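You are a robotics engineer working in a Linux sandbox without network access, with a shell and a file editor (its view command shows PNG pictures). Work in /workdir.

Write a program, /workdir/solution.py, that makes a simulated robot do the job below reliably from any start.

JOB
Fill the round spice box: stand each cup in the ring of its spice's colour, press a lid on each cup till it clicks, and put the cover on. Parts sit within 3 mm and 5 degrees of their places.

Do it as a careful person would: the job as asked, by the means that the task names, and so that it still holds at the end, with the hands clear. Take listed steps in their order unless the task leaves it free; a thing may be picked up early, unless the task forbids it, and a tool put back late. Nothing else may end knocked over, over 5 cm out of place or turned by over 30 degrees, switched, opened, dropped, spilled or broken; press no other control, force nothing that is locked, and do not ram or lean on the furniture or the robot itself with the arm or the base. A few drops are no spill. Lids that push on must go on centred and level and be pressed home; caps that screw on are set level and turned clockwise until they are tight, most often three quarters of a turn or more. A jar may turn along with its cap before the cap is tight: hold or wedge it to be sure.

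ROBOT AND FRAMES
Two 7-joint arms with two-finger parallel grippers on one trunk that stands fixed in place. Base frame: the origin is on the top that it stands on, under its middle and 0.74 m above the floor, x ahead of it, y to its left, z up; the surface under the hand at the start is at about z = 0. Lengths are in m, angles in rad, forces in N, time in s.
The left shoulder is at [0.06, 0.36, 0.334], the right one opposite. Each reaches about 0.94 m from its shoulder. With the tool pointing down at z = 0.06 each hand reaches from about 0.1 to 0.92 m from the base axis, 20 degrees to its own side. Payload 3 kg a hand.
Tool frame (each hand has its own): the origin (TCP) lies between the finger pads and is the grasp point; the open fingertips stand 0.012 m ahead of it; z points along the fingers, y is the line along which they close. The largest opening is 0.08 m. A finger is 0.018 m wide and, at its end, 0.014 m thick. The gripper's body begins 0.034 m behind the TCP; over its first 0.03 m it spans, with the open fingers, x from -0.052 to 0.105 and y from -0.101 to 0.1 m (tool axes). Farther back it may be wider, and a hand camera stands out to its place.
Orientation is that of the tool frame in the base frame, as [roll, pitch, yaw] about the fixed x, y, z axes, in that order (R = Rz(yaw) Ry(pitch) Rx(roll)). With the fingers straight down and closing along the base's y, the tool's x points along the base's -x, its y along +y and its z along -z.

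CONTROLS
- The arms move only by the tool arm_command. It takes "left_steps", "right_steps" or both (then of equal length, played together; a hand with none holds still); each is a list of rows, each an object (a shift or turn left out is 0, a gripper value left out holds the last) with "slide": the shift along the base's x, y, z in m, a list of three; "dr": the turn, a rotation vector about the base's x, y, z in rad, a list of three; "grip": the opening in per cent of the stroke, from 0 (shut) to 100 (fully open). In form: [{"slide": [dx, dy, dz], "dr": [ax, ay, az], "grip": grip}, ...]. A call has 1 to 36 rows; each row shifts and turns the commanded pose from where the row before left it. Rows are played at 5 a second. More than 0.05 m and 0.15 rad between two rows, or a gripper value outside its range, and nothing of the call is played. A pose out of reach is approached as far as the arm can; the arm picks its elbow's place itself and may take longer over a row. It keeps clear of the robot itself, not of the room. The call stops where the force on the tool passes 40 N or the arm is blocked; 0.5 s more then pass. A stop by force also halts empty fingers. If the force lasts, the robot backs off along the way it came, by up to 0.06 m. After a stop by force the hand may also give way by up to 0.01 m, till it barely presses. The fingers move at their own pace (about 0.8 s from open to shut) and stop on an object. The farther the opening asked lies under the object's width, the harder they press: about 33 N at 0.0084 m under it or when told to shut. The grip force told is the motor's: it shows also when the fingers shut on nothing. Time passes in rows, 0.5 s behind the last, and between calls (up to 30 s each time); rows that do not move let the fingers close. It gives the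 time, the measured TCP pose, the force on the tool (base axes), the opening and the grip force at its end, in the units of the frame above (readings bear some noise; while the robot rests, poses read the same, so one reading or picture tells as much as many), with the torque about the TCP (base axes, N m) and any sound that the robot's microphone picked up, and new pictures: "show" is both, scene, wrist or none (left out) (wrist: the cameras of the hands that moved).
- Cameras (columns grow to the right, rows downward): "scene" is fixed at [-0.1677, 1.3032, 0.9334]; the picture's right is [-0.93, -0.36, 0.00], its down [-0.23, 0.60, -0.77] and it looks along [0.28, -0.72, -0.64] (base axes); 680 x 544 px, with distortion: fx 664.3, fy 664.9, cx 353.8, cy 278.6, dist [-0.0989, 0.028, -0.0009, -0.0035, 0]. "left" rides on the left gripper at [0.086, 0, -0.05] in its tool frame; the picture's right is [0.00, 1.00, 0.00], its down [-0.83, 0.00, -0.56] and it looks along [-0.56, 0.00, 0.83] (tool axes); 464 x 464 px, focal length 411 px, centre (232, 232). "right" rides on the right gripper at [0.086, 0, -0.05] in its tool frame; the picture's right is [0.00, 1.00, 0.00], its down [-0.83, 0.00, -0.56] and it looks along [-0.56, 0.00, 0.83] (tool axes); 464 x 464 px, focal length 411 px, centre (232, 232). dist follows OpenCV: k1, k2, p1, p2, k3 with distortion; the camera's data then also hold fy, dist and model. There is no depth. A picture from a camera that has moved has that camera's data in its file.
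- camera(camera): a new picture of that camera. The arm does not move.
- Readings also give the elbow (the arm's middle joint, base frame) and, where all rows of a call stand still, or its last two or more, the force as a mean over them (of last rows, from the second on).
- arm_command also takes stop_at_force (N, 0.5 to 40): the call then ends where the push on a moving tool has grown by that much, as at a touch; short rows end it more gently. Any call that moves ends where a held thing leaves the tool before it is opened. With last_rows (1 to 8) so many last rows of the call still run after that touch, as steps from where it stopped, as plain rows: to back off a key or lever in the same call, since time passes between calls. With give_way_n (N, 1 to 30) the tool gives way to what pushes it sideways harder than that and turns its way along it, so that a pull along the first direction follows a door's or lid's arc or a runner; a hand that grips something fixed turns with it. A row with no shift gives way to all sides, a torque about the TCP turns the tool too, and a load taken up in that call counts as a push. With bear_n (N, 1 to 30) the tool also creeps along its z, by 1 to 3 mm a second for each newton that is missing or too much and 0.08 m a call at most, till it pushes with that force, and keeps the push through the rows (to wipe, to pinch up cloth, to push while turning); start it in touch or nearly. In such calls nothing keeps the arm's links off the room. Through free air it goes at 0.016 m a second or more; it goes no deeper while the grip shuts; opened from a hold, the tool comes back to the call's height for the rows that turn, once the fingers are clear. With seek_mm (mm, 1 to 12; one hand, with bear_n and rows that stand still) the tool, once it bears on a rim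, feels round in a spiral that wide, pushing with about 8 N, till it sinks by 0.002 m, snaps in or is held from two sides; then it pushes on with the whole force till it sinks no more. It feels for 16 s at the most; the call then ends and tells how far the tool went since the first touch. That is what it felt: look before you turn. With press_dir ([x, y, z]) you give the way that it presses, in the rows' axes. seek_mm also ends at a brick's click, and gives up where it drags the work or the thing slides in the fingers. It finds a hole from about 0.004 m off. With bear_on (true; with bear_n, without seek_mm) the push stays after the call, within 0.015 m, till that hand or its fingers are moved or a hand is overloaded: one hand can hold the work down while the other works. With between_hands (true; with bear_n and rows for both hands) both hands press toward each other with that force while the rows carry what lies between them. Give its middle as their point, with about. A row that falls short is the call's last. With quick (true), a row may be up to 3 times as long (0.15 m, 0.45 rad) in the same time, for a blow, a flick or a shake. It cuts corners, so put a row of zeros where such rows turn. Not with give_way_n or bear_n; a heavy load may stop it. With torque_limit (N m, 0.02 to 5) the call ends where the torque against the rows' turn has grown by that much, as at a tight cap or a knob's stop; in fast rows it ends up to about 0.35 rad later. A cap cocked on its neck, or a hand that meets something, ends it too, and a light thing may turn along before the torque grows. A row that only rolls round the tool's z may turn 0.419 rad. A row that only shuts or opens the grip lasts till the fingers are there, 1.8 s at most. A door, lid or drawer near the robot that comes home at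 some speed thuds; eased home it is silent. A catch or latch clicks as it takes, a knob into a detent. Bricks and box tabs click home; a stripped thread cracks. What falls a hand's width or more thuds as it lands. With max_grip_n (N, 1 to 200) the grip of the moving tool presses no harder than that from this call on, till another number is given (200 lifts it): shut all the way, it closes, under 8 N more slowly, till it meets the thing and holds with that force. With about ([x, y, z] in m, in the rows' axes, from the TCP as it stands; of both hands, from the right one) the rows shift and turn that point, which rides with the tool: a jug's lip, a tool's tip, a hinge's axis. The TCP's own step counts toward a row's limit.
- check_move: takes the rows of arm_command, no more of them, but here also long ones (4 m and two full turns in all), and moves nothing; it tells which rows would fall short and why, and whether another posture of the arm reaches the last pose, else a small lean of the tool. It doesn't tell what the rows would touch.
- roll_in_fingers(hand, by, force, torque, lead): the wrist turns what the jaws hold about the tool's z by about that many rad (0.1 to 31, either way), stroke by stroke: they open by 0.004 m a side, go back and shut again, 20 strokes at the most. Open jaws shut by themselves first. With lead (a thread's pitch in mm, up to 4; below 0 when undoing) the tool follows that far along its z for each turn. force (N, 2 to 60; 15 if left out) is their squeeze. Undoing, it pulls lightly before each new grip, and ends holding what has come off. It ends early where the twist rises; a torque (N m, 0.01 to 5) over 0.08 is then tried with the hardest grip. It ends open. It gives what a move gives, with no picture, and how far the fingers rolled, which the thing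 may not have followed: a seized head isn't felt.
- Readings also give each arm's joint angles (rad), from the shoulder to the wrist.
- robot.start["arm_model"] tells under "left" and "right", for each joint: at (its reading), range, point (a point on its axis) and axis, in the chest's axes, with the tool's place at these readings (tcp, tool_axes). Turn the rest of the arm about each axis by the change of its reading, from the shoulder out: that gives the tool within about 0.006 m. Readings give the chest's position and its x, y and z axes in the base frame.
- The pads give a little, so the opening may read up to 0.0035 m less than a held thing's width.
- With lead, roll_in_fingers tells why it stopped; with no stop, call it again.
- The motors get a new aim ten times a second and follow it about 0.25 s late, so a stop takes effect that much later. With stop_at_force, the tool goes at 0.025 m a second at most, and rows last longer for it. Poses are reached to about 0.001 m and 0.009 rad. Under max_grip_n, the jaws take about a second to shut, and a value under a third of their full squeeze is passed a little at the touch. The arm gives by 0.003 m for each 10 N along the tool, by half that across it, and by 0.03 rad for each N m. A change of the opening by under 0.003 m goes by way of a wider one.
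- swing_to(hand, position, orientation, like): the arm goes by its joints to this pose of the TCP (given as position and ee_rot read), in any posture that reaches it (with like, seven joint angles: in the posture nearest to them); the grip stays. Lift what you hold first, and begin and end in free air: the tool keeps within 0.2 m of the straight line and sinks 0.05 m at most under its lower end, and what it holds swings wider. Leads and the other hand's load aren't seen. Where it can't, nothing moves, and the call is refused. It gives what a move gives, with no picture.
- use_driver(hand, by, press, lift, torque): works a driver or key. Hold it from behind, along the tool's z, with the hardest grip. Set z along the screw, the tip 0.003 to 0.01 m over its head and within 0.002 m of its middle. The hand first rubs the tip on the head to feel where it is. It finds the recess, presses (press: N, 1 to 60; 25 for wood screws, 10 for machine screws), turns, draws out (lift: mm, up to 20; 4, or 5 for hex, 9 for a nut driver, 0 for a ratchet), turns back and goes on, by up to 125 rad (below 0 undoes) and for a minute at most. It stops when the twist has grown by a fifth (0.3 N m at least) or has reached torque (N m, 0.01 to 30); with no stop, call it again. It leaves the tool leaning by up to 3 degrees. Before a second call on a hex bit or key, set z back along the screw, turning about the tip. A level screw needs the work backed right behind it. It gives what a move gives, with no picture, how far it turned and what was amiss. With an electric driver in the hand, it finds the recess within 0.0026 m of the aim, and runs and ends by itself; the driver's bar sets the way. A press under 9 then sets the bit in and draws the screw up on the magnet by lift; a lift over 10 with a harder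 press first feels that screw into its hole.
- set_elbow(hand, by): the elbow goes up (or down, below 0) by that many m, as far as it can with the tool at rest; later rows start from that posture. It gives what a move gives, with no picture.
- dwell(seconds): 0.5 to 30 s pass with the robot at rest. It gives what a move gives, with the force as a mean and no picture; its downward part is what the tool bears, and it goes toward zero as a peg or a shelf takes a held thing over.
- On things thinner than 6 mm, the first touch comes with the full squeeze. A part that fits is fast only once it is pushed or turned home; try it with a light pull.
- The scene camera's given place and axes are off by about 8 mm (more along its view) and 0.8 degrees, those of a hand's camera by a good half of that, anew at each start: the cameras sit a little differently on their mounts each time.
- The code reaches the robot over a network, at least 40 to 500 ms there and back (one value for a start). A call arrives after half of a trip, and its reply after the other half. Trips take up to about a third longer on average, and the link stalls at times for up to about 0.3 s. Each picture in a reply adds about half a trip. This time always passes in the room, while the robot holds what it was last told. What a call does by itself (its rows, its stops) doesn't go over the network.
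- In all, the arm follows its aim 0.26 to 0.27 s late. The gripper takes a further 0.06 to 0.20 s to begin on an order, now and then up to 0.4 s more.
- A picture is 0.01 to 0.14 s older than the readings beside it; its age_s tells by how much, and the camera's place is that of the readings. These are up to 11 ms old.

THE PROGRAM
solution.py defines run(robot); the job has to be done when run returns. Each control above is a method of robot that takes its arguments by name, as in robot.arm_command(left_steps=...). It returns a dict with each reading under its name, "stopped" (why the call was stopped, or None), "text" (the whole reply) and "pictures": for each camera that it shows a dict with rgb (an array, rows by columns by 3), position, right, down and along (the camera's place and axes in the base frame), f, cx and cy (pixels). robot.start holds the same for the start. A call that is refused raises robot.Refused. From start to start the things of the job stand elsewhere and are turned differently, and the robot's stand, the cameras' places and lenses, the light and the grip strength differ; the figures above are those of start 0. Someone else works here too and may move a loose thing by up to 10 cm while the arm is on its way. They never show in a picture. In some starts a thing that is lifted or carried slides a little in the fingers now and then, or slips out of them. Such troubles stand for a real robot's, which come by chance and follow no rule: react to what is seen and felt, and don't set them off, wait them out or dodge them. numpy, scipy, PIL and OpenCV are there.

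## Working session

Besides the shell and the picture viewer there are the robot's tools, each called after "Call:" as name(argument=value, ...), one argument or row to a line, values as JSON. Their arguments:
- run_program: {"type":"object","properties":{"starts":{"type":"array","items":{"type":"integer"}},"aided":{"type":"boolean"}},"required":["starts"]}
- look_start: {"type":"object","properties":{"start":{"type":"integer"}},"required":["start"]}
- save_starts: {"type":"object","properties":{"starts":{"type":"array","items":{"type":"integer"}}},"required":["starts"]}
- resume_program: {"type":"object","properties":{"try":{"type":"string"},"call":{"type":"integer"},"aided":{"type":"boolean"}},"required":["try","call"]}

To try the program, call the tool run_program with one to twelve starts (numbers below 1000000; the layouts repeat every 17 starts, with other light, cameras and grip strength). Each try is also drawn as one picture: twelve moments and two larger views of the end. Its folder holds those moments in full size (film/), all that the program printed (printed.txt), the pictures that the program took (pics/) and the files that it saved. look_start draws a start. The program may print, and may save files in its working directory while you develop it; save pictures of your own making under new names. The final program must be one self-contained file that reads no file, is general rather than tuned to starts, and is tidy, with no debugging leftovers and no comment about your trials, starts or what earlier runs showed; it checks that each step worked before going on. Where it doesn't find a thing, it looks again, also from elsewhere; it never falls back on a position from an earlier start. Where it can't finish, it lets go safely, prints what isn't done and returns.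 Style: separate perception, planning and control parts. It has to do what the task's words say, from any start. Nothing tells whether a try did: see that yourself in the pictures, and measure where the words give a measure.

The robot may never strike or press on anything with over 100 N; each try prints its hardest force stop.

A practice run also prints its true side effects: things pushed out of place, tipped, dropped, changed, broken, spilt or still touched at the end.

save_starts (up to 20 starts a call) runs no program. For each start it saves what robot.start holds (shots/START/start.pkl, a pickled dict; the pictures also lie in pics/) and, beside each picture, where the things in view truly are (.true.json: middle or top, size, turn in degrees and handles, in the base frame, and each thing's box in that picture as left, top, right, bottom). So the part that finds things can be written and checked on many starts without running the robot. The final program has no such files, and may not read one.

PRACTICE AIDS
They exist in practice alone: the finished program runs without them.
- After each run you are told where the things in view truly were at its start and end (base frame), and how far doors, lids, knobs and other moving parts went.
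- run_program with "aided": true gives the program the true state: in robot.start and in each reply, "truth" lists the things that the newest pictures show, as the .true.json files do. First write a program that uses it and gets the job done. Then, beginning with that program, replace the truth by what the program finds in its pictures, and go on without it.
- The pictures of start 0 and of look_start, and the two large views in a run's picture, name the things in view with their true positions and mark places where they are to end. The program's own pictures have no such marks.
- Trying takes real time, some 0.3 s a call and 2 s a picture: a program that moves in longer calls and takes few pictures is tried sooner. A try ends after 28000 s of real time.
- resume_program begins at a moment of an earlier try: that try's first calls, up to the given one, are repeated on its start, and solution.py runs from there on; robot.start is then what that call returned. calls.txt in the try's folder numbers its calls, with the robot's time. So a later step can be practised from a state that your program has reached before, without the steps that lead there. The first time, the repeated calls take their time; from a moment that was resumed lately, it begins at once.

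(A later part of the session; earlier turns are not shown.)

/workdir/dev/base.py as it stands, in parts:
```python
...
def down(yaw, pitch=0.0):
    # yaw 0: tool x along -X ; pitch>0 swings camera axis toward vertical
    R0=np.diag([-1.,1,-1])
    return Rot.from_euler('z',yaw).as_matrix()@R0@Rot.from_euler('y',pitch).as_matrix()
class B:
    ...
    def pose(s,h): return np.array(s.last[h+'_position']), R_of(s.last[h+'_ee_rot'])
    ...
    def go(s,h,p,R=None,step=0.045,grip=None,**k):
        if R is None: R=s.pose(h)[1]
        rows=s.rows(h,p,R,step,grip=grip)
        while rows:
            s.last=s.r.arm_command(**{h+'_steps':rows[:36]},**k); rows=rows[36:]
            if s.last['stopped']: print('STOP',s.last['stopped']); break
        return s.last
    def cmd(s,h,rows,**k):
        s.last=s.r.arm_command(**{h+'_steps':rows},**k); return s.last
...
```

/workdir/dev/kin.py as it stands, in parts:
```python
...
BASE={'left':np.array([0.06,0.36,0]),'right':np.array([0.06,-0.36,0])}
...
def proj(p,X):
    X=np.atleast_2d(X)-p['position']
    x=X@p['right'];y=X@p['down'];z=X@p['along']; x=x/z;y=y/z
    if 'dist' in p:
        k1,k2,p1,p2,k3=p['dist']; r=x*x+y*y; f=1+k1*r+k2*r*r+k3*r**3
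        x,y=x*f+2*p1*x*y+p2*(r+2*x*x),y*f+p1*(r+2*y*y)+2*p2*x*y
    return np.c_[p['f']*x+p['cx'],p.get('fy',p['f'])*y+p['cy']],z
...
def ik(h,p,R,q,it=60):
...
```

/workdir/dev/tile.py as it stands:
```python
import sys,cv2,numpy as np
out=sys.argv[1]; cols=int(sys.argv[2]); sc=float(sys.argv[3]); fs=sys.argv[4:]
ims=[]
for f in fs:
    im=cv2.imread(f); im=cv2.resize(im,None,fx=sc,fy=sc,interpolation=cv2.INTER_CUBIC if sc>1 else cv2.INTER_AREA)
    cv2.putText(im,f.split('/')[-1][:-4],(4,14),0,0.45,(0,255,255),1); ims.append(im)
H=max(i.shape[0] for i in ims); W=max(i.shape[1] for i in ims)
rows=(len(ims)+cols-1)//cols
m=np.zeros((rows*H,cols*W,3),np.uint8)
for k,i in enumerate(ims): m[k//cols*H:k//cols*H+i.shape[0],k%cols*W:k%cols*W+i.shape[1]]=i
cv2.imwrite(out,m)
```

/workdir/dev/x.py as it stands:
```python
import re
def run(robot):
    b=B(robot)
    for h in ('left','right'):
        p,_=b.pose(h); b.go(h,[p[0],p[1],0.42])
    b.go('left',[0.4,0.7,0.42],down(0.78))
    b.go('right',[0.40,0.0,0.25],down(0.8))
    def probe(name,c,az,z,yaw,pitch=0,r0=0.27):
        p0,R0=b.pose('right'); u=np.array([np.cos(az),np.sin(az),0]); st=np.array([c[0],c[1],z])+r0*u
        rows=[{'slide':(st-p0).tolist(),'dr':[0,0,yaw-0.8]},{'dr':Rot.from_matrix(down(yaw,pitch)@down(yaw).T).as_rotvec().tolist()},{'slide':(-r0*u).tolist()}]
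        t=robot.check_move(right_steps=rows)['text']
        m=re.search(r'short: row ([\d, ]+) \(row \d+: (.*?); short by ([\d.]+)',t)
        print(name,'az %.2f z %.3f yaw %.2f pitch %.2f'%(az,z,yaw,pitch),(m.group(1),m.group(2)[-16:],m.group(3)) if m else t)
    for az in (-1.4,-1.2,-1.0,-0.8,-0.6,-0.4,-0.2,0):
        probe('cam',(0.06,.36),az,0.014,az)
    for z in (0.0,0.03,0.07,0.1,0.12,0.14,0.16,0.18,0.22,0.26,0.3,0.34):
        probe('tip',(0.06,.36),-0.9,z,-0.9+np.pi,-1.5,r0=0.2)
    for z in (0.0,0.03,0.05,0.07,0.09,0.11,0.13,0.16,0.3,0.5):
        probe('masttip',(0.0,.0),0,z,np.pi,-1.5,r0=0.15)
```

Call:
run_program(
  starts=[3],
)

```text
start 3: the program ran to its end; ended at 12 s after 34 calls; force stops 0; side effects: none; picture: runs/009_start3/film.png
truly, at the start (base frame, m): round spice box middle [0.339, 0.336, 0.018], turned -3.0 degrees; salt cup middle [0.283, -0.066, 0.02], turned -137.0 degrees; turmeric cup middle [0.147, 0.17, 0.02], turned 173.0 degrees; chilli cup middle [0.326, 0.045, 0.02], turned 156.0 degrees; cardamom cup middle [0.339, 0.162, 0.02], turned -91.0 degrees; pepper cup middle [0.189, -0.086, 0.02], turned -157.0 degrees; coriander cup middle [0.504, 0.264, 0.02], turned 130.0 degrees; cinnamon cup middle [0.404, 0.08, 0.02], turned -75.0 degrees; box cover middle [0.385, 0.597, 0.028], turned 91.0 degrees; cup lid middle [0.195, 0.048, 0.006], turned 48.0 degrees; cup lid middle [0.448, 0.168, 0.006], turned 71.0 degrees; cup lid middle [0.22, 0.509, 0.006], turned -138.0 degrees; cup lid middle [0.515, 0.396, 0.006], turned -86.0 degrees; cup lid middle [0.354, 0.755, 0.006], turned 8.0 degrees; cup lid middle [0.194, 0.64, 0.006], turned -169.0 degrees; cup lid middle [0.134, 0.738, 0.006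], turned 61.0 degrees
truly, at the end (base frame, m): round spice box middle [0.339, 0.336, 0.018], turned -3.0 degrees; turmeric cup middle [0.147, 0.17, 0.02], turned 173.0 degrees; chilli cup middle [0.326, 0.045, 0.02], turned 156.0 degrees; cardamom cup middle [0.339, 0.162, 0.02], turned -91.0 degrees; pepper cup middle [0.189, -0.086, 0.02], turned -157.0 degrees; coriander cup middle [0.504, 0.264, 0.02], turned 130.0 degrees; cinnamon cup middle [0.404, 0.08, 0.02], turned -75.0 degrees; box cover middle [0.385, 0.597, 0.028], turned 91.0 degrees; cup lid middle [0.195, 0.048, 0.006], turned 48.0 degrees; cup lid middle [0.448, 0.168, 0.006], turned 71.0 degrees; cup lid middle [0.22, 0.509, 0.006], turned -138.0 degrees; cup lid middle [0.515, 0.396, 0.006], turned -86.0 degrees; cup lid middle [0.354, 0.755, 0.006], turned 8.0 degrees; cup lid middle [0.194, 0.64, 0.006], turned -169.0 degrees; cup lid middle [0.134, 0.738, 0.006], turned 61.0 degrees; drilled holder middle [0.283, -0.25, 0.011], turned -90.0 degrees
cam az -1.40 z 0.014 yaw -1.40 pitch 0.00 ('1, 2, 3', "the robot's body", '0.031')
cam az -1.20 z 0.014 yaw -1.20 pitch 0.00 ('3', "the robot's body", '0.216')
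cam az -1.00 z 0.014 yaw -1.00 pitch 0.00 ('3', "the robot's body", '0.216')
cam az -0.80 z 0.014 yaw -0.80 pitch 0.00 ('3', "the robot's body", '0.214')
cam az -0.60 z 0.014 yaw -0.60 pitch 0.00 ('3', "the robot's body", '0.213')
cam az -0.40 z 0.014 yaw -0.40 pitch 0.00 ('3', "the robot's body", '0.212')
cam az -0.20 z 0.014 yaw -0.20 pitch 0.00 ('3', "the robot's body", '0.212')
cam az 0.00 z 0.014 yaw 0.00 pitch 0.00 ('3', "the robot's body", '0.211')
tip az -0.90 z 0.000 yaw 2.24 pitch -1.50 ('3', "the robot's body", '0.063')
tip az -0.90 z 0.030 yaw 2.24 pitch -1.50 ('3', "the robot's body", '0.11')
tip az -0.90 z 0.070 yaw 2.24 pitch -1.50 ('3', "the robot's body", '0.11')
tip az -0.90 z 0.100 yaw 2.24 pitch -1.50 ('3', "the robot's body", '0.11')
tip az -0.90 z 0.120 yaw 2.24 pitch -1.50 ('3', "the robot's body", '0.11')
tip az -0.90 z 0.140 yaw 2.24 pitch -1.50 ('3', "the robot's body", '0.11')
tip az -0.90 z 0.160 yaw 2.24 pitch -1.50 ('3', "the robot's body", '0.107')
tip az -0.90 z 0.180 yaw 2.24 pitch -1.50 ('3', 'et the other arm', '0.069')
tip az -0.90 z 0.220 yaw 2.24 pitch -1.50 ('3', 'et the other arm', '0.058')
tip az -0.90 z 0.260 yaw 2.24 pitch -1.50 ('1, 3', 'et the other arm', '0.005')
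tip az -0.90 z 0.300 yaw 2.24 pitch -1.50 ('1, 3', 'et the other arm', '0.006')
tip az -0.90 z 0.340 yaw 2.24 pitch -1.50 ('3', 'et the other arm', '0.156')
masttip az 0.00 z 0.000 yaw 3.14 pitch -1.50 ('3', "the robot's body", '0.014')
masttip az 0.00 z 0.030 yaw 3.14 pitch -1.50 ('3', "the robot's body", '0.052')
masttip az 0.00 z 0.050 yaw 3.14 pitch -1.50 ('3', "the robot's body", '0.051')
masttip az 0.00 z 0.070 yaw 3.14 pitch -1.50 every row is in reach
masttip az 0.00 z 0.090 yaw 3.14 pitch -1.50 every row is in reach
masttip az 0.00 z 0.110 yaw 3.14 pitch -1.50 every row is in reach
masttip az 0.00 z 0.130 yaw 3.14 pitch -1.50 every row is in reach
masttip az 0.00 z 0.160 yaw 3.14 pitch -1.50 every row is in reach
masttip az 0.00 z 0.300 yaw 3.14 pitch -1.50 every row is in reach
masttip az 0.00 z 0.500 yaw 3.14 pitch -1.50 every row is in reach
```

```bash
cd /workdir; python3 - <<'E'
s=open('dev/x.py').read()
s=s[:s.index('    for az in (-1.4')]+'''    b.cmd('right',[{'grip':0}])
    for p in (0.2,0.4,0.6,0.8,0.9,1.0,1.1,1.2,1.4):
        probe('cam',(0.06,.36),-0.9,0.02,-0.9,p)
    for p in (0.1,0.3,0.4,0.5,0.6,0.7,0.8,1.0,1.57):
        probe('back',(0.06,.36),-0.9,0.03,-0.9+np.pi,-p)
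    for z in (0.03,0.06,0.08,0.1,0.12,0.16,0.3):
        probe('masttip',(0.0,.0),0,z,np.pi,-1.5,r0=0.15)
    Q=[]
    b.go('right',[0.40,-0.6,0.35],down(0))
    for z,pitch,elb in ((0.1,0,0),(0.2,0,0),(0.3,0,0),(0.1,0.4,0),(0.1,0.8,0),(0.2,0.8,0),(0.1,0,0.5),(0.1,0,-0.5),(0.1,0.5,0.6),(0.1,0.5,-0.6),(0.2,0,1.0),(0.2,0,-1.0),(0.1,0.9,0.4),(0.1,0.9,-0.4)):
        az=1.0; u=np.array([np.cos(az),np.sin(az),0]); p=BASE['left']+0.40*u+[0,0,z]; R=down(az,pitch)
        q,e=ik('left',p,R,[-az-elb,0.2+abs(elb)*.4,elb,2.5,0,1.0,0])
        try: b.last=robot.swing_to(hand='left',position=p.tolist(),orientation=Rot.from_matrix(R).as_euler('xyz').tolist(),like=q[0].tolist())
        except robot.Refused as x: print(x); continue
        dq=np.array(b.last['left_joint angles'])-q[0]
        b.go('left',p-0.28*u,R,step=0.02)
        print(z,pitch,elb,'dq %.3f'%abs(dq).max(),'r %.3f'%np.linalg.norm((b.pose('left')[0]-BASE['left'])[:2]),b.last['left_joint angles'],b.last['text'].split('time_s')[0][:150])
        Q.append(b.last['left_joint angles'])
        b.go('left',p+[0,0,0.05],R)
    pickle.dump(Q,open('Q.pkl','wb'))
'''
s=s.replace("print(name,'az %.2f z %.3f yaw %.2f pitch %.2f'%(az,z,yaw,pitch),(m.group(1),m.group(2)[-16:],m.group(3)) if m else t)","print(name,z,pitch,*((m.group(1),m.group(2)[-4:],m.group(3)) if m else ['ok']))")
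open('dev/x.py','w').write(s)
E
cat dev/base.py dev/kin.py dev/x.py > solution.py
```

```text
(no output)
```

Call:
run_program(
  starts=[13],
)

```text
start 13: the program ran to its end; ended at 143 s after 73 calls; force stops 0; side effects: none; picture: runs/010_start13/film.png
truly, at the start (base frame, m): round spice box middle [0.329, 0.453, 0.018], turned -91.0 degrees; salt cup middle [0.514, 0.03, 0.02], turned 152.0 degrees; turmeric cup middle [0.397, 0.252, 0.02], turned 90.0 degrees; chilli cup middle [0.531, 0.29, 0.02], turned 112.0 degrees; cardamom cup middle [0.283, 0.206, 0.02], turned -99.0 degrees; coriander cup middle [0.529, 0.182, 0.02], turned 68.0 degrees; cinnamon cup middle [0.431, 0.034, 0.02], turned -125.0 degrees; box cover middle [0.4, 0.698, 0.028], turned 90.0 degrees; cup lid middle [0.148, 0.16, 0.006], turned -1.0 degrees; cup lid middle [0.378, 0.164, 0.006], turned -154.0 degrees; cup lid middle [0.292, 0.867, 0.006], turned -30.0 degrees; cup lid middle [0.2, 0.661, 0.006], turned 162.0 degrees; cup lid middle [0.094, 0.529, 0.006], turned 81.0 degrees; cup lid middle [0.174, 0.745, 0.006], turned -54.0 degrees; cup lid middle [0.03, 0.724, 0.006], turned -69.0 degrees; curry powder box middle [0.035, 1.02, 0.01], turned -86.0 degrees
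truly, at the end (base frame, m): round spice box middle [0.329, 0.453, 0.018], turned -91.0 degrees; turmeric cup middle [0.397, 0.252, 0.02], turned 90.0 degrees; cardamom cup middle [0.283, 0.206, 0.02], turned -99.0 degrees; pepper cup middle [0.314, 0.283, 0.02], turned -68.0 degrees; box cover middle [0.4, 0.698, 0.028], turned 90.0 degrees; cup lid middle [0.148, 0.16, 0.006], turned -1.0 degrees; cup lid middle [0.378, 0.164, 0.006], turned -154.0 degrees; cup lid middle [0.292, 0.867, 0.006], turned -30.0 degrees; cup lid middle [0.217, 0.663, 0.006], turned 156.0 degrees; cup lid middle [0.094, 0.529, 0.006], turned 81.0 degrees; cup lid middle [0.174, 0.745, 0.006], turned -54.0 degrees; cup lid middle [0.03, 0.724, 0.006], turned -69.0 degrees; clove box middle [0.215, 1.025, 0.009], turned -81.0 degrees; milk toffee box middle [0.125, 1.015, 0.009], turned -96.0 degrees; leaflet middle [0.639, 0.564, 0.133], turned -88.0 degrees; leaflet middle [0.659, -0.38, 0.133], turned -90.0 degrees
cam 0.02 0.2 3 body 0.2
cam 0.02 0.4 3 body 0.18
cam 0.02 0.6 3 body 0.156
cam 0.02 0.8 3 body 0.135
cam 0.02 0.9 3 body 0.125
cam 0.02 1.0 3 body 0.116
cam 0.02 1.1 3 body 0.103
cam 0.02 1.2 3 body 0.098
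cam 0.02 1.4 3 body 0.095
back 0.03 -0.1 3 body 0.152
back 0.03 -0.3 3 body 0.142
back 0.03 -0.4 3 body 0.138
back 0.03 -0.5 3 body 0.131
back 0.03 -0.6 3 body 0.124
back 0.03 -0.7 3 body 0.116
back 0.03 -0.8 3 body 0.114
back 0.03 -1.0 3 body 0.115
back 0.03 -1.57 3 body 0.117
masttip 0.03 -1.5 3 body 0.067
masttip 0.06 -1.5 3 body 0.065
masttip 0.08 -1.5 3 body 0.047
masttip 0.1 -1.5 3 body 0.046
masttip 0.12 -1.5 3 body 0.03
masttip 0.16 -1.5 3 body 0.02
masttip 0.3 -1.5 ok
0.1 0 0 dq 0.040 r 0.258 [-1.998, -0.96, 1.536, 3.035, 1.464, 0.965, -0.867] 
0.2 0 0 dq 0.024 r 0.243 [-1.986, -1.719, 1.237, 3.035, 1.253, 1.756, -0.89] 
0.3 0 0 dq 0.005 r 0.185 [-1.674, -1.571, 0.565, 3.035, 0.571, 1.66, -0.614] 
0.1 0.4 0 dq 0.021 r 0.169 [1.194, 1.721, -1.424, 3.032, 1.412, 1.958, -0.923] 
0.1 0.8 0 dq 0.024 r 0.119 [-2.037, -0.33, 1.222, 3.035, 0.375, 1.1, -0.295] 
0.2 0.8 0 dq 0.017 r 0.122 [-0.99, -0.586, -0.016, 3.011, -0.007, 1.515, 0.007] 
0.1 0 0.5 dq 0.080 r 0.257 [-2.009, -1.038, 1.56, 3.035, 1.501, 1.04, -0.88] 
0.1 0 -0.5 dq 0.051 r 0.258 [1.134, 1.025, -1.587, 3.032, 1.485, 1.03, -0.878] 
0.1 0.5 0.6 dq 0.057 r 0.146 [-1.932, -1.721, 1.749, 3.03, 1.354, 2.019, -0.937] 
0.1 0.5 -0.6 dq 0.013 r 0.146 [-1.932, -1.719, 1.749, 3.033, 1.36, 2.018, -0.939] 
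0.2 0 1.0 dq 0.067 r 0.243 [-1.99, -1.723, 1.237, 3.033, 1.253, 1.759, -0.885] 
0.2 0 -1.0 dq 0.011 r 0.244 [-1.993, -1.721, 1.246, 3.03, 1.258, 1.758, -0.888] 
0.1 0.9 0.4 dq 0.041 r 0.121 [-1.278, -0.061, 0.286, 2.978, 0.021, 1.122, -0.014] 
0.1 0.9 -0.4 dq 0.003 r 0.121 [-0.611, -0.061, -0.407, 2.979, -0.033, 1.119, 0.023]
```

```bash
cd /workdir; cat > dev/x.py <<'E'
import re
def aim(cam,target,roll=0):
    a=np.array(target,float)-cam; a/=np.linalg.norm(a)
    r=np.cross([0,0,1],a); r/=np.linalg.norm(r); d=np.cross(a,r)
    C=np.c_[r,d,a]@Rot.from_euler('z',roll).as_matrix(); M=np.array([[0,1,0],[-.8275,0,-.5614],[-.5614,0,.8275]]).T
    R=Rot.from_matrix(C@M.T).as_matrix(); return np.array(cam)-R@[0.086,0,-0.05],R
def run(robot):
    b=B(robot); shots=[]
    for h in ('left','right'):
        p,_=b.pose(h); b.go(h,[p[0],p[1],0.42])
    b.go('left',[0.4,0.5,0.42],down(0.3))
    b.go('right',[0.36,-0.1,0.25],down(1.5))
    b.go('right',[0.30,-0.1,0.25],down(np.pi-.001))
    for y in (-0.12,-0.1,-0.08,-0.06,-0.04,-0.02,0,0.02,0.04,0.06,0.08,0.1,0.12):
        p0,_=b.pose('right')
        t=robot.check_move(right_steps=[{'slide':(np.array([0.15,y,0.2])-p0).tolist()},{'slide':[-0.15,0,0]}])['text']
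        m=re.search(r'short: row ([\d, ]+) \(row \d+: (.*?); short by ([\d.]+)',t); print(y,m and m.groups())
    b.go('right',[0.36,-0.1,0.3],down(1.57),grip=65)
    p,R=aim(np.array([0.36,0.2,0.33]),[0.36,-0.1,0.33])
    b.last=robot.swing_to(hand='left',position=p.tolist(),orientation=Rot.from_matrix(R).as_euler('xyz').tolist())
    for yaw in (1.57,0,-1.57):
        b.go('right',[0.36,-0.1,0.3],down(yaw))
        shots.append(dict(pic=robot.camera(camera='left')['pictures']['left'],pose=b.pose('right'),op=b.last['right_opening'],q=b.last['right_joint angles']))
    pickle.dump(shots,open('shots.pkl','wb'))
E
cat dev/base.py dev/kin.py dev/x.py > solution.py
```

```text
(no output)
```

Call:
run_program(
  starts=[10],
)

```text
start 10: the program ran to its end; ended at 25 s after 26 calls; force stops 0; side effects: none; picture: runs/011_start10/film.png
truly, at the start (base frame, m): round spice box middle [0.335, 0.04, 0.018], turned -90.0 degrees; salt cup middle [0.093, -0.143, 0.02], turned -38.0 degrees; turmeric cup middle [0.495, -0.067, 0.02], turned -49.0 degrees; chilli cup middle [0.4, -0.184, 0.02], turned -127.0 degrees; pepper cup middle [0.183, -0.121, 0.02], turned -81.0 degrees; coriander cup middle [0.208, -0.207, 0.02], turned 116.0 degrees; cinnamon cup middle [0.171, -0.018, 0.02], turned 106.0 degrees; box cover middle [0.406, 0.312, 0.028], turned 88.0 degrees; cup lid middle [0.497, 0.053, 0.006], turned 130.0 degrees; cup lid middle [0.545, -0.225, 0.006], turned 179.0 degrees; cup lid middle [0.095, 0.236, 0.006], turned 47.0 degrees; cup lid middle [0.149, 0.1, 0.006], turned -113.0 degrees; cup lid middle [0.21, 0.381, 0.006], turned -9.0 degrees; cup lid middle [0.163, 0.475, 0.006], turned -76.0 degrees; cup lid middle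 [0.187, 0.204, 0.006], turned 15.0 degrees; leaflet middle [0.657, 0.062, 0.133], turned -92.0 degrees
truly, at the end (base frame, m): round spice box middle [0.335, 0.04, 0.018], turned -90.0 degrees; turmeric cup middle [0.495, -0.067, 0.02], turned -49.0 degrees; chilli cup middle [0.4, -0.184, 0.02], turned -127.0 degrees; cardamom cup middle [0.391, -0.341, 0.02], turned 12.0 degrees; pepper cup middle [0.183, -0.121, 0.02], turned -81.0 degrees; coriander cup middle [0.208, -0.207, 0.02], turned 116.0 degrees; cinnamon cup middle [0.171, -0.018, 0.02], turned 106.0 degrees; box cover middle [0.406, 0.312, 0.028], turned 88.0 degrees; cup lid middle [0.545, -0.225, 0.006], turned 179.0 degrees; cup lid middle [0.095, 0.236, 0.006], turned 47.0 degrees; cup lid middle [0.149, 0.1, 0.006], turned -113.0 degrees; cup lid middle [0.21, 0.381, 0.006], turned -9.0 degrees; cup lid middle [0.163, 0.475, 0.006], turned -76.0 degrees; cup lid middle [0.187, 0.204, 0.006], turned 15.0 degrees; leaflet middle [0.657, 0.062, 0.133], turned -92.0 degrees
-0.12 ('2', 'joint 2, 4 at its end (1 is at the shoulder)', '0.108')
-0.1 ('2', "the arm would meet the robot's body", '0.006')
-0.08 ('2', "the arm would meet the robot's body", '0.008')
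-0.06 ('2', "the arm would meet the robot's body", '0.01')
-0.04 ('2', "the arm would meet the robot's body", '0.011')
-0.02 ('2', "the arm would meet the robot's body", '0.04')
0 ('2', "the arm would meet the robot's body", '0.042')
0.02 ('2', "the arm would meet the robot's body", '0.048')
0.04 ('2', "the arm would meet the robot's body", '0.012')
0.06 ('2', "the arm would meet the robot's body", '0.009')
0.08 ('2', "the arm would meet the robot's body", '0.04')
0.1 ('2', "the arm would meet the robot's body", '0.07')
0.12 ('2', "the arm would meet the robot's body", '0.078')
```

```bash
cd /workdir; cat > dev/t2.py <<'E'
import sys; sys.path.insert(0,'dev')
from kin import *
import pickle,cv2,glob
S=pickle.load(open(sorted(glob.glob('runs/*/shots.pkl'))[-1],'rb'))
for k,s in enumerate(S):
    p=s['pic']; P,R=s['pose']; ax=R[:,1] if k!=1 else R[:,0]
    u,v=np.meshgrid(np.arange(-.13,.13,.0004),np.arange(-.17,.04,.0004))
    X=P+u.reshape(-1,1)*ax+v.reshape(-1,1)*R[:,2]
    uv,_=proj(p,X); im=cv2.remap(p['rgb'][:,:,::-1].copy(),uv.reshape(*u.shape,2).astype(np.float32),None,cv2.INTER_CUBIC)
    for a in range(25,650,50): im[::6,a]=(0,0,255)
    for a in range(25,525,50): im[a,::6]=(0,0,255)
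    im[:,325]=(0,255,0); im[425]=(0,255,0)
    cv2.imwrite(f'dev/o{k}.png',im); print(s['op'])
E
python3 dev/t2.py; python3 dev/tile.py dev/a.png 3 1 dev/o{0,1,2}.png
```

```text
0.0521
0.0521
0.0521
```

View /workdir/dev/a.png

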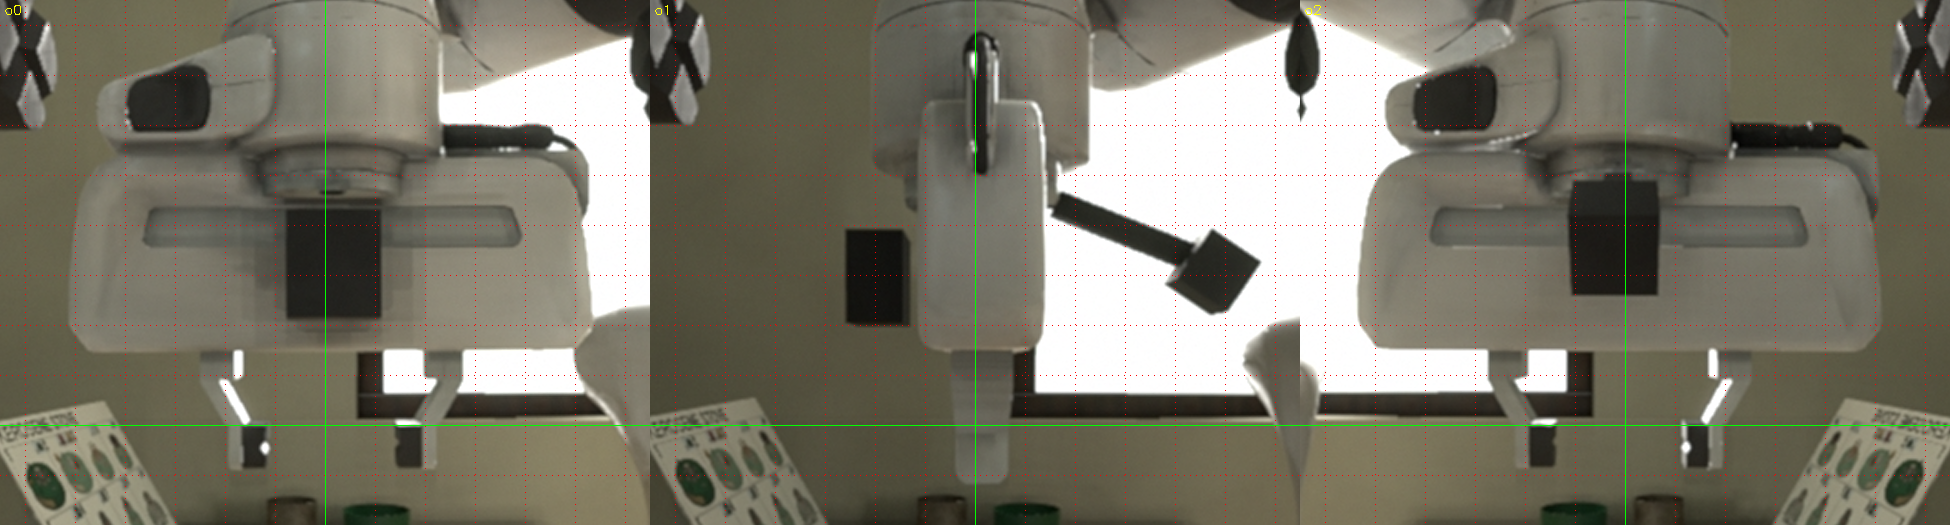

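```bash
cd /workdir; cat > dev/x.py <<'E'
def run(robot):
    b=B(robot); shots=[]; h='right'
    def rep(tag):
        r=b.last; print(tag,r[h+'_position'],r[h+'_wrist_force'],r[h+'_opening'],r[h+'_finger_force'],r['stopped'],{k:v for k,v in r.items() if 'sound' in k or 'heard' in k})
    def snap(tag):
        r=robot.camera(camera=h); shots.append(dict(tag=tag,pic=r['pictures'][h],pose=b.pose(h),truth=r['truth']))
    def fine(p,R=None):
        b.go(h,p,R); b.go(h,p,R)
    def look(target,dist,yaw,pitch,tag):
        R=down(yaw,pitch); cam=np.array(target)-dist*(R@np.array([-0.5614,0,0.8275]))
        b.go(h,cam-R@np.array([0.086,0,-0.05]),R); snap(tag)
    b.go('left',[0.45,0.04,0.36]); b.go('left',[0.45,0.45,0.36])
    box=[0.367,-0.062,0.0]
    for yaw,pitch,d in ((0.7,0.59,0.27),(0.7,0.59,0.42),(0.7,0.3,0.22),(2.2,0.3,0.25),(3.5,0.2,0.25),(2.2,0.3,0.35),(0.7,0,0.2),(-0.8,0.3,0.25)):
        look(box,d,yaw,pitch,'box')
    b.go(h,[0.377,-0.319,0.10],down(0.2,0.0)); snap('precup')
    fine([0.377,-0.319,0.036]); rep('at cup')
    b.cmd(h,[{'grip':0}]); rep('grip'); snap('cup held')
    b.go(h,[0.377,-0.319,0.11]); rep('lift'); snap('cup lifted')
    fine([0.367,-0.062,0.075],down(0.07)); snap('preplace')
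    b.go(h,[0.367,-0.062,0.03],step=0.004,stop_at_force=6); rep('down'); print(b.last['text'][:300])
    b.go(h,b.pose(h)[0]-[0,0,0.006],step=0.001,stop_at_force=15); rep('push')
    b.cmd(h,[{'grip':68}]); rep('open')
    b.go(h,[0.367,-0.062,0.11]); snap('placed'); print([t for t in shots[-1]['truth'] if 'salt' in t['name']])
    b.go(h,[0.355,-0.229,0.075],down(0.3),grip=100); snap('prelid')
    fine([0.355,-0.229,0.0135]); rep('at lid')
    b.cmd(h,[{'grip':0}]); rep('grip')
    b.go(h,[0.355,-0.229,0.09]); snap('lid lifted')
    fine([0.367,-0.062,0.07],down(0.07)); snap('prelidplace')
    b.go(h,[0.367,-0.062,0.056],step=0.004,stop_at_force=3); rep('down')
    for i in range(16):
        b.cmd(h,[{'slide':[0,0,-0.001]}]); rep('press')
        if 'click' in b.last['text'] or b.last['right_wrist_force'][2]>34: print(b.last['text'][:200], b.last.keys()); break
    b.cmd(h,[{'slide':[0,0,0.003]}]); rep('ease'); snap('pressed')
    b.cmd(h,[{'grip':70}]); b.go(h,[0.367,-0.062,0.11]); snap('lidded'); print([t for t in shots[-1]['truth'] if abs(t['centre'][1]+.062)<.01])
    b.go(h,[0.41,0.195,0.13],down(1.0),grip=70); snap('precover')
    look([0.41,0.195,0.03],0.2,1.0,-0.3,'coverside'); b.go(h,[0.41,0.195,0.13],down(1.0))
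    fine([0.41,0.195,0.049]); b.cmd(h,[{'grip':0}]); rep('grip')
    b.go(h,[0.41,0.195,0.12]); rep('lift'); snap('cover lifted')
    fine([0.367,-0.062,0.105]); snap('precoverplace')
    b.go(h,[0.367,-0.062,0.05],step=0.004,stop_at_force=5); rep('down')
    for i in range(8):
        b.cmd(h,[{'slide':[0,0,-0.001]}]); rep('press')
        if 'click' in b.last['text'] or b.last['right_wrist_force'][2]>25: print(b.last['text'][:200]); break
    b.cmd(h,[{'grip':70}]); b.go(h,[0.367,-0.062,0.15]); look(box,0.27,0.7,0.59,'done'); look(box,0.25,0.7,-0.2,'done'); print([t for t in shots[-1]['truth'] if abs(t['centre'][1]+.062)<.01])
    pickle.dump(shots,open('shots.pkl','wb'))
E
cat dev/base.py dev/kin.py dev/x.py > solution.py
```

```text
(no output)
```

Call:
run_program(
  starts=[2],
  aided=true,
)

```text
start 2: the program ran to its end; ended at 102 s after 94 calls; force stops 0; side effects: none; picture: runs/012_start2/film.png
truly, at the start (base frame, m): round spice box middle [0.367, -0.062, 0.018], turned -86.0 degrees; salt cup middle [0.377, -0.319, 0.02], turned 112.0 degrees; turmeric cup middle [0.304, -0.473, 0.02], turned -118.0 degrees; chilli cup middle [0.253, -0.227, 0.02], turned -108.0 degrees; cardamom cup middle [0.46, -0.224, 0.02], turned 55.0 degrees; pepper cup middle [0.163, -0.163, 0.02], turned 45.0 degrees; coriander cup middle [0.281, -0.343, 0.02], turned 4.0 degrees; cinnamon cup middle [0.474, -0.432, 0.02], turned 141.0 degrees; box cover middle [0.41, 0.195, 0.028], turned 84.0 degrees; cup lid middle [0.355, -0.229, 0.006], turned 24.0 degrees; cup lid middle [0.074, -0.224, 0.006], turned 38.0 degrees; cup lid middle [0.202, 0.061, 0.006], turned 115.0 degrees; cup lid middle [0.198, -0.022, 0.006], turned -145.0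 degrees; cup lid middle [0.47, 0.355, 0.006], turned 178.0 degrees; cup lid middle [0.051, 0.148, 0.006], turned 49.0 degrees; cup lid middle [0.148, 0.264, 0.006], turned 161.0 degrees
truly, at the end (base frame, m): round spice box middle [0.367, -0.062, 0.018], turned -86.0 degrees; salt cup middle [0.367, -0.061, 0.024], turned 105.0 degrees; turmeric cup middle [0.304, -0.473, 0.02], turned -118.0 degrees; cardamom cup middle [0.46, -0.224, 0.02], turned 55.0 degrees; coriander cup middle [0.281, -0.343, 0.02], turned 4.0 degrees; cinnamon cup middle [0.474, -0.432, 0.02], turned 141.0 degrees; box cover middle [0.367, -0.062, 0.054], turned 85.0 degrees; cup lid middle [0.367, -0.061, 0.043], turned 13.0 degrees; cup lid middle [0.074, -0.224, 0.006], turned 38.0 degrees; cup lid middle [0.202, 0.061, 0.006], turned 115.0 degrees; cup lid middle [0.198, -0.022, 0.006], turned -145.0 degrees; cup lid middle [0.47, 0.355, 0.006], turned 178.0 degrees; cup lid middle [0.051, 0.148, 0.006], turned 49.0 degrees; cup lid middle [0.148, 0.264, 0.006], turned 161.0 degrees; leaflet middle [0.651, -0.034, 0.133], turned -91.0 degrees; clove box middle [0.215, 0.525, 0.009], turned -81.0 degrees
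e {}
press [0.3679, -0.0609, 0.0487] [-3.1, -2.9, 20.3] 0.049 30.5 None {}
press [0.368, -0.0609, 0.0486] [-3.6, -3.1, 23.1] 0.049 30.9 None {}
ease [0.3679, -0.0609, 0.0487] [1.1, -0.8, 12.6] 0.049 30.1 None {}
[{'name': 'round spice box', 'centre': [0.367, -0.062, 0.018], 'size': [0.215, 0.215, 0.035], 'yaw': -86.0, 'tilt': 0, 'foot_top_z': [0.0, 0.035]}, {'name': 'salt cup', 'centre': [0.367, -0.061, 0.024], 'size': [0.048, 0.048, 0.04], 'yaw': 105.0, 'tilt': 0, 'foot_top_z': [0.004, 0.044]}, {'name': 'cup lid', 'centre': [0.367, -0.061, 0.043], 'size': [0.05, 0.05, 0.012], 'yaw': 13.0, 'tilt': 0, 'foot_top_z': [0.037, 0.049]}]
grip [0.4102, 0.1957, 0.0494] [-0.3, 0.7, -0.2] 0.0291 30.9 None {}
lift [0.4108, 0.1948, 0.12] [-0.2, -0.3, -2.9] 0.0291 30.6 None {}
STOP stopped in row 10 (right hand): the force on the tool changed by as much as was asked; the commanded pose now lies on the row's line, as far along as the tool got
down [0.3676, -0.0615, 0.0754] [-0.2, 0.7, -3.1] 0.0291 30.8 stopped in row 10 (right hand): the force on the tool changed by as much as was asked; the commanded pose now lies on the row's line, as far along as the tool got {}
press [0.3677, -0.0616, 0.0752] [-0.7, -1.0, 3.3] 0.0292 31.3 None {}
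press [0.3676, -0.0616, 0.0752] [0.4, -1.5, 9.3] 0.0291 30.8 None {}
press [0.3675, -0.0616, 0.0751] [0.7, -2.6, 10.6] 0.0292 30.9 None {}
press [0.3675, -0.0616, 0.0751] [-3.7, -4.7, 14.6] 0.0291 30.8 None {}
press [0.3676, -0.0615, 0.0751] [-4.0, -7.3, 17.2] 0.0291 30.9 None {}
press [0.3676, -0.0615, 0.075] [-3.5, -7.3, 20.6] 0.0292 31.1 None {}
press [0.3676, -0.0614, 0.075] [-5.4, -8.6, 23.8] 0.0292 30.9 None {}
press [0.3676, -0.0614, 0.075] [-5.7, -6.7, 27.3] 0.0292 31.1 None {}
time_s: 94.7
left_position: [0.4498, 0.45, 0.3597]
left_ee_rot: [3.142, 0.0, -3.142]
left_wrist_force: [-0.2, 0.4, 0.0]
left_wrist_torque: [0.0, 0.03, 0.03]
left_opening: 0.0802
left_finger_force: 0.0
[{'name': 'round spice box', 'centre': [0.367, -0.062, 0.018], 'size': [0.215, 0.215, 0.035], 'yaw': -86.0, 'tilt': 0, 'foot_top_z': [0.0, 0.035]}, {'name': 'salt cup', 'centre': [0.367, -0.061, 0.024], 'size': [0.048, 0.048, 0.04], 'yaw': 105.0, 'tilt': 0, 'foot_top_z': [0.004, 0.044]}, {'name': 'box cover', 'centre': [0.367, -0.062, 0.054], 'size': [0.217, 0.217, 0.055], 'yaw': 85.0, 'tilt': 0, 'foot_top_z': [0.026, 0.081]}, {'name': 'cup lid', 'centre': [0.367, -0.061, 0.043], 'size': [0.05, 0.05, 0.012], 'yaw': 13.0, 'tilt': 0, 'foot_top_z': [0.037, 0.049]}]
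```

```bash
cd /workdir; head -n 32 runs/012_start2/printed.txt | cut -c1-170 | grep -v '^left_'; python3 dev/tile.py dev/a.png 5 0.8 $(ls runs/012_start2/pics/*.png | grep -v 000_ | tail -n 15)
```

```text
at cup [0.3767, -0.3198, 0.0355] [-0.2, 0.0, 0.0] 0.0799 0.1 None {}
grip [0.3767, -0.3197, 0.0354] [0.3, 0.8, -0.2] 0.0468 31.2 None {}
lift [0.3761, -0.3195, 0.1096] [-0.3, -0.3, -0.8] 0.0468 31.1 None {}
STOP stopped in row 9 (right hand): the force on the tool changed by as much as was asked; the commanded pose now lies on the row's line, as far along as the tool got
down [0.368, -0.0623, 0.0479] [-1.7, -0.4, -1.0] 0.0468 30.2 stopped in row 9 (right hand): the force on the tool changed by as much as was asked; the commanded pose now 
time_s: 38.2
push [0.3679, -0.0618, 0.0432] [-0.6, 0.7, -0.4] 0.0468 30.6 None {}
open [0.3679, -0.0617, 0.0432] [0.2, 0.5, 0.6] 0.054 0.0 None {}
[{'name': 'salt cup', 'centre': [0.368, -0.062, 0.024], 'size': [0.048, 0.048, 0.04], 'yaw': 105.0, 'tilt': 0, 'foot_top_z': [0.004, 0.044]}]
at lid [0.3552, -0.2291, 0.0134] [0.1, -0.1, 0.7] 0.0803 0.1 None {}
grip [0.3557, -0.2289, 0.0131] [-0.2, -0.5, 0.0] 0.0493 31.0 None {}
down [0.3667, -0.0617, 0.0567] [0.3, -0.8, 0.3] 0.0493 30.9 None {}
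press [0.367, -0.0619, 0.0562] [0.7, -0.3, 0.2] 0.0493 30.8 None {}
press [0.3672, -0.0616, 0.0551] [0.7, 0.1, 1.2] 0.0493 30.9 None {}
press [0.3671, -0.0619, 0.0535] [0.5, 0.1, 0.1] 0.0493 30.9 None {}
press [0.3672, -0.0615, 0.0524] [-0.3, -0.1, -1.0] 0.0493 31.1 None {}
press [0.3672, -0.0617, 0.0514] [-0.4, 0.7, -0.7] 0.0493 31.0 None {}
press [0.3672, -0.0617, 0.0503] [-0.8, -0.2, 2.1] 0.0493 30.2 None {'heard': 'snap'}
press [0.3673, -0.0616, 0.0502] [-1.2, -1.7, 3.1] 0.0493 31.1 None {}
press [0.3673, -0.0615, 0.0502] [-1.0, -0.8, 2.1] 0.0493 31.6 None {}
press [0.3672, -0.0615, 0.0502] [0.4, -1.4, 5.7] 0.0493 30.7 None {}
press [0.3673, -0.0614, 0.0502] [-1.3, -2.0, 11.8] 0.0493 30.5 None {}
press [0.3673, -0.0613, 0.0502] [-0.6, -2.0, 11.4] 0.0493 30.6 None {}
press [0.3675, -0.0612, 0.05] [-1.0, -3.8, 13.9] 0.0493 30.7 None {}
```

View /workdir/dev/a.png

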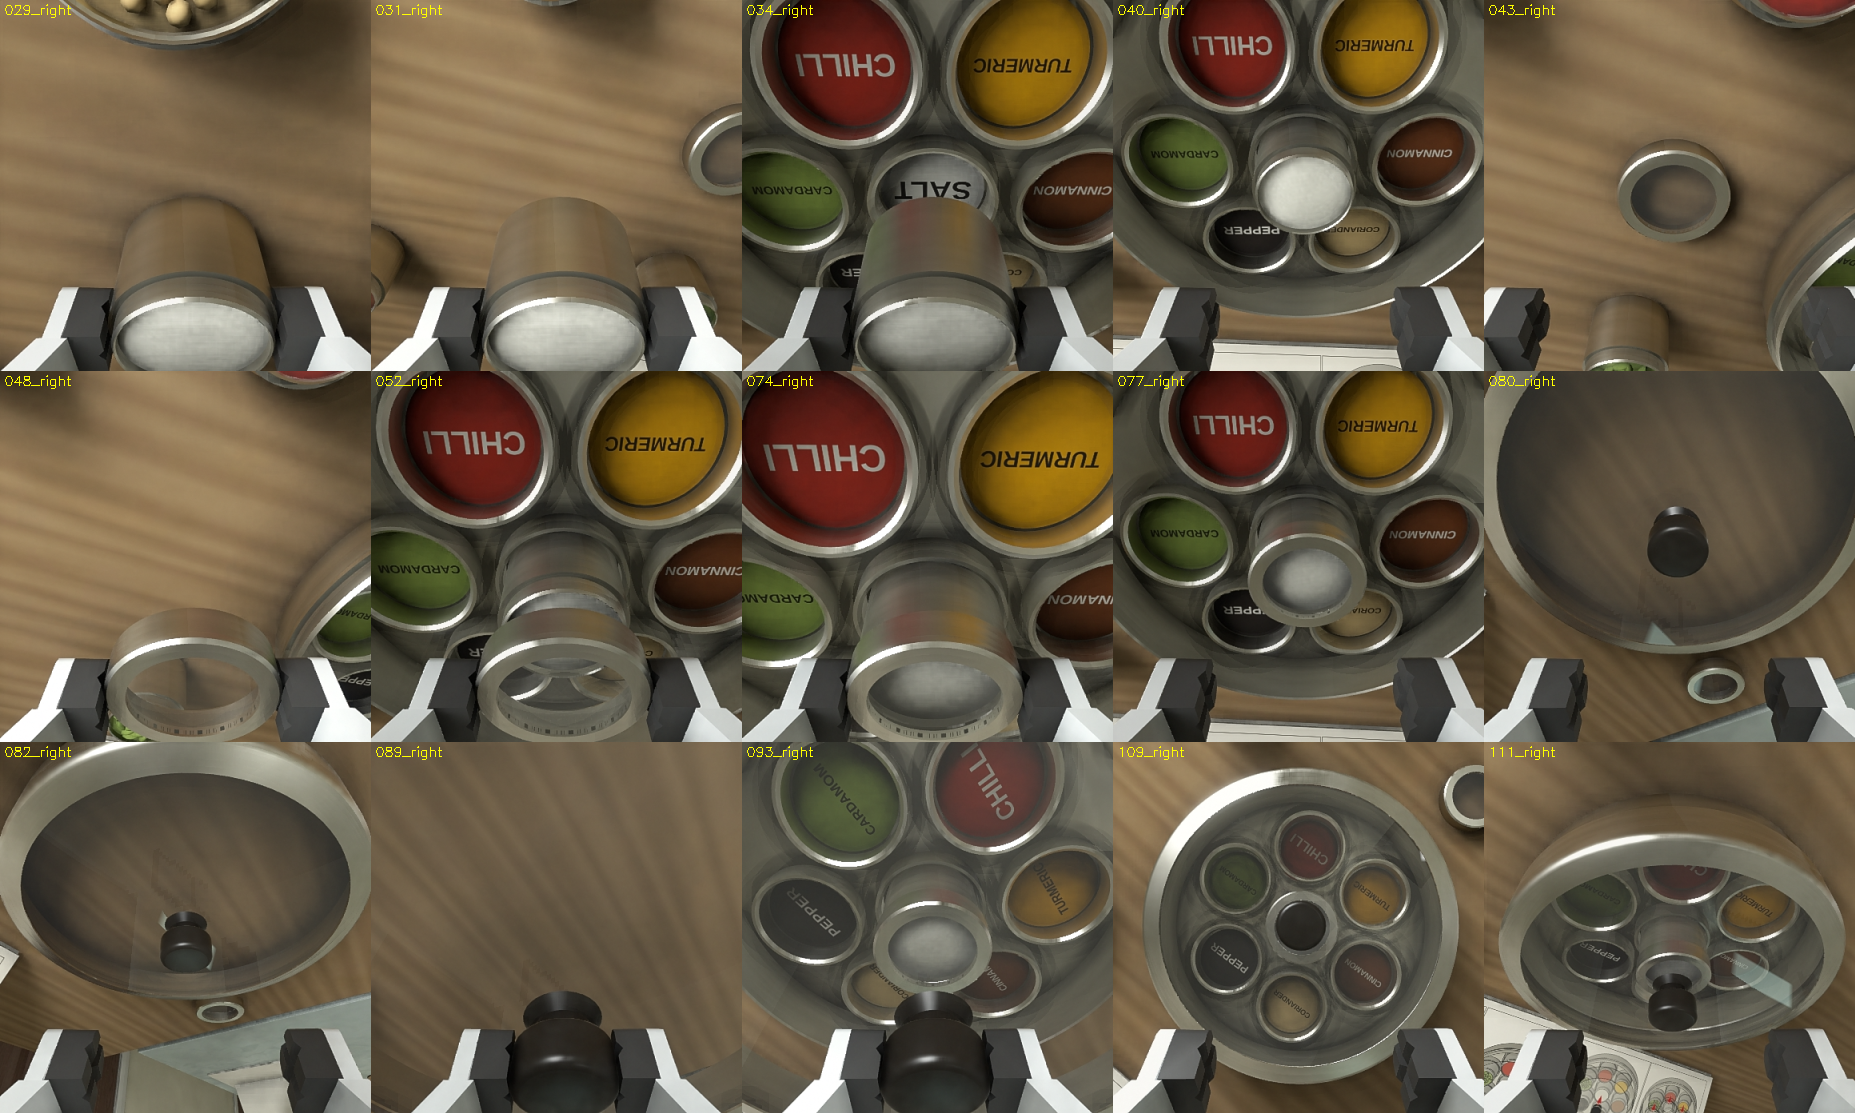

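```bash
cd /workdir; grep -n heard runs/012_start2/printed.txt | cut -c1-120; cat > dev/t3.py <<'E'
import sys; sys.path.insert(0,'dev')
from kin import *
import pickle,cv2
from scipy.optimize import least_squares
S=pickle.load(open('runs/012_start2/shots.pkl','rb'))
print([s['tag'] for s in S])
def cam(s,c):
    p=dict(s['pic']); C=np.c_[p['right'],p['down'],p['along']]
    C2=C@Rot.from_rotvec(c[3:6]).as_matrix(); p['position']=p['position']+C@c[:3]; p['right'],p['down'],p['along']=C2.T; return p
def samp(p,X):
    uv,_=proj(p,X.reshape(-1,3)); im=p['rgb'].astype(np.float32)
    o=cv2.remap(im,uv.reshape(*X.shape[:2],2).astype(np.float32)-0.5,None,cv2.INTER_CUBIC,borderValue=(np.nan,)*3)
    return o,uv.reshape(*X.shape[:2],2)
# SIFT-free: match label patches between views on the plane z=0.004
def ortho(p,c,z,half,res):
    g=np.arange(-half,half+1e-9,res); X,Y=np.meshgrid(g,g); return samp(p,np.dstack([c[0]+X,c[1]+Y,0*X+z]))
B=[s for s in S if s['tag']=='box']
x=np.zeros(6); zl=0.004
ctr=np.array([0.367,-0.062]); pts=np.array([ctr]+[ctr+0.065*np.array([np.cos(a),np.sin(a)]) for a in np.radians(-86+60*np.arange(6))])
for it in range(4):
    obs=[]
    for k in range(7):
        t=ortho(cam(B[0],x),pts[k],zl,0.013,0.00025)[0].mean(2)
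        obs.append((0,k,proj(cam(B[0],x),np.r_[pts[k],zl])[0][0]))
        for j in range(1,len(B)):
            w=0.010 if it==0 else 0.003
            o=ortho(cam(B[j],x),pts[k],zl,0.013+w,0.00025)[0].mean(2)
            if np.isnan(o).any(): continue
            r=cv2.matchTemplate(o,t,cv2.TM_CCOEFF_NORMED); _,m,_,(u,v)=cv2.minMaxLoc(r)
            if m<0.7 or not(0<u<len(r)-1 and 0<v<len(r)-1): continue
            du=.5*(r[v,u-1]-r[v,u+1])/(r[v,u-1]-2*r[v,u]+r[v,u+1]); dv=.5*(r[v-1,u]-r[v+1,u])/(r[v-1,u]-2*r[v,u]+r[v+1,u])
            obs.append((j,k,proj(cam(B[j],x),np.r_[pts[k]+np.array([u+du,v+dv])*0.00025-w,zl])[0][0]))
    def res(v): 
        cs=[cam(b,v) for b in B]
        return np.concatenate([proj(cs[j],np.r_[v[7+2*k:9+2*k],v[6]])[0][0]-uv for j,k,uv in obs])
    r=least_squares(res,np.r_[x,zl,pts.ravel()],loss='soft_l1',f_scale=0.3,x_scale=1e-3); x=r.x[:6]; zl=r.x[6]
    print(len(obs),np.round(x*1e3,2),round(zl,4),np.sqrt(np.mean(r.fun**2)),np.median(abs(r.fun)))
np.save('dev/cal012.npy',x)
ims=[]
for j,z in ((0,0.004),(0,0.016),(6,0.016)):
    o=np.nan_to_num(ortho(cam(B[j],x),ctr,z,0.12,0.0004)[0]).clip(0,255).astype(np.uint8)[:,:,::-1].copy(); o[300,::4]=255;o[::4,300]=255; ims.append(o)
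cv2.imwrite('dev/a.png',np.hstack(ims))
E
python3 dev/t3.py
```

```text
26:press [0.3672, -0.0617, 0.0503] [-0.8, -0.2, 2.1] 0.0493 30.2 None {'heard': 'snap'}
['box', 'box', 'box', 'box', 'box', 'box', 'box', 'box', 'precup', 'cup held', 'cup lifted', 'preplace', 'placed', 'prelid', 'lid lifted', 'prelidplace', 'pressed', 'lidded', 'precover', 'coverside', 'cover lifted', 'precoverplace', 'done', 'done']
56 [-2.32  2.01 -2.43  6.36  2.93 -3.11] 0.0057 0.25946987957452156 0.15930296325252868
56 [-2.32  2.   -2.49  6.32  2.92 -3.01] 0.0057 0.25742523605549866 0.16166061874069726
56 [-2.32  1.99 -2.49  6.31  2.93 -3.01] 0.0057 0.2577286116022993 0.1597106106542867
56 [-2.32  2.   -2.5   6.31  2.93 -3.  ] 0.0057 0.2577477114518915 0.15958062979154874
```

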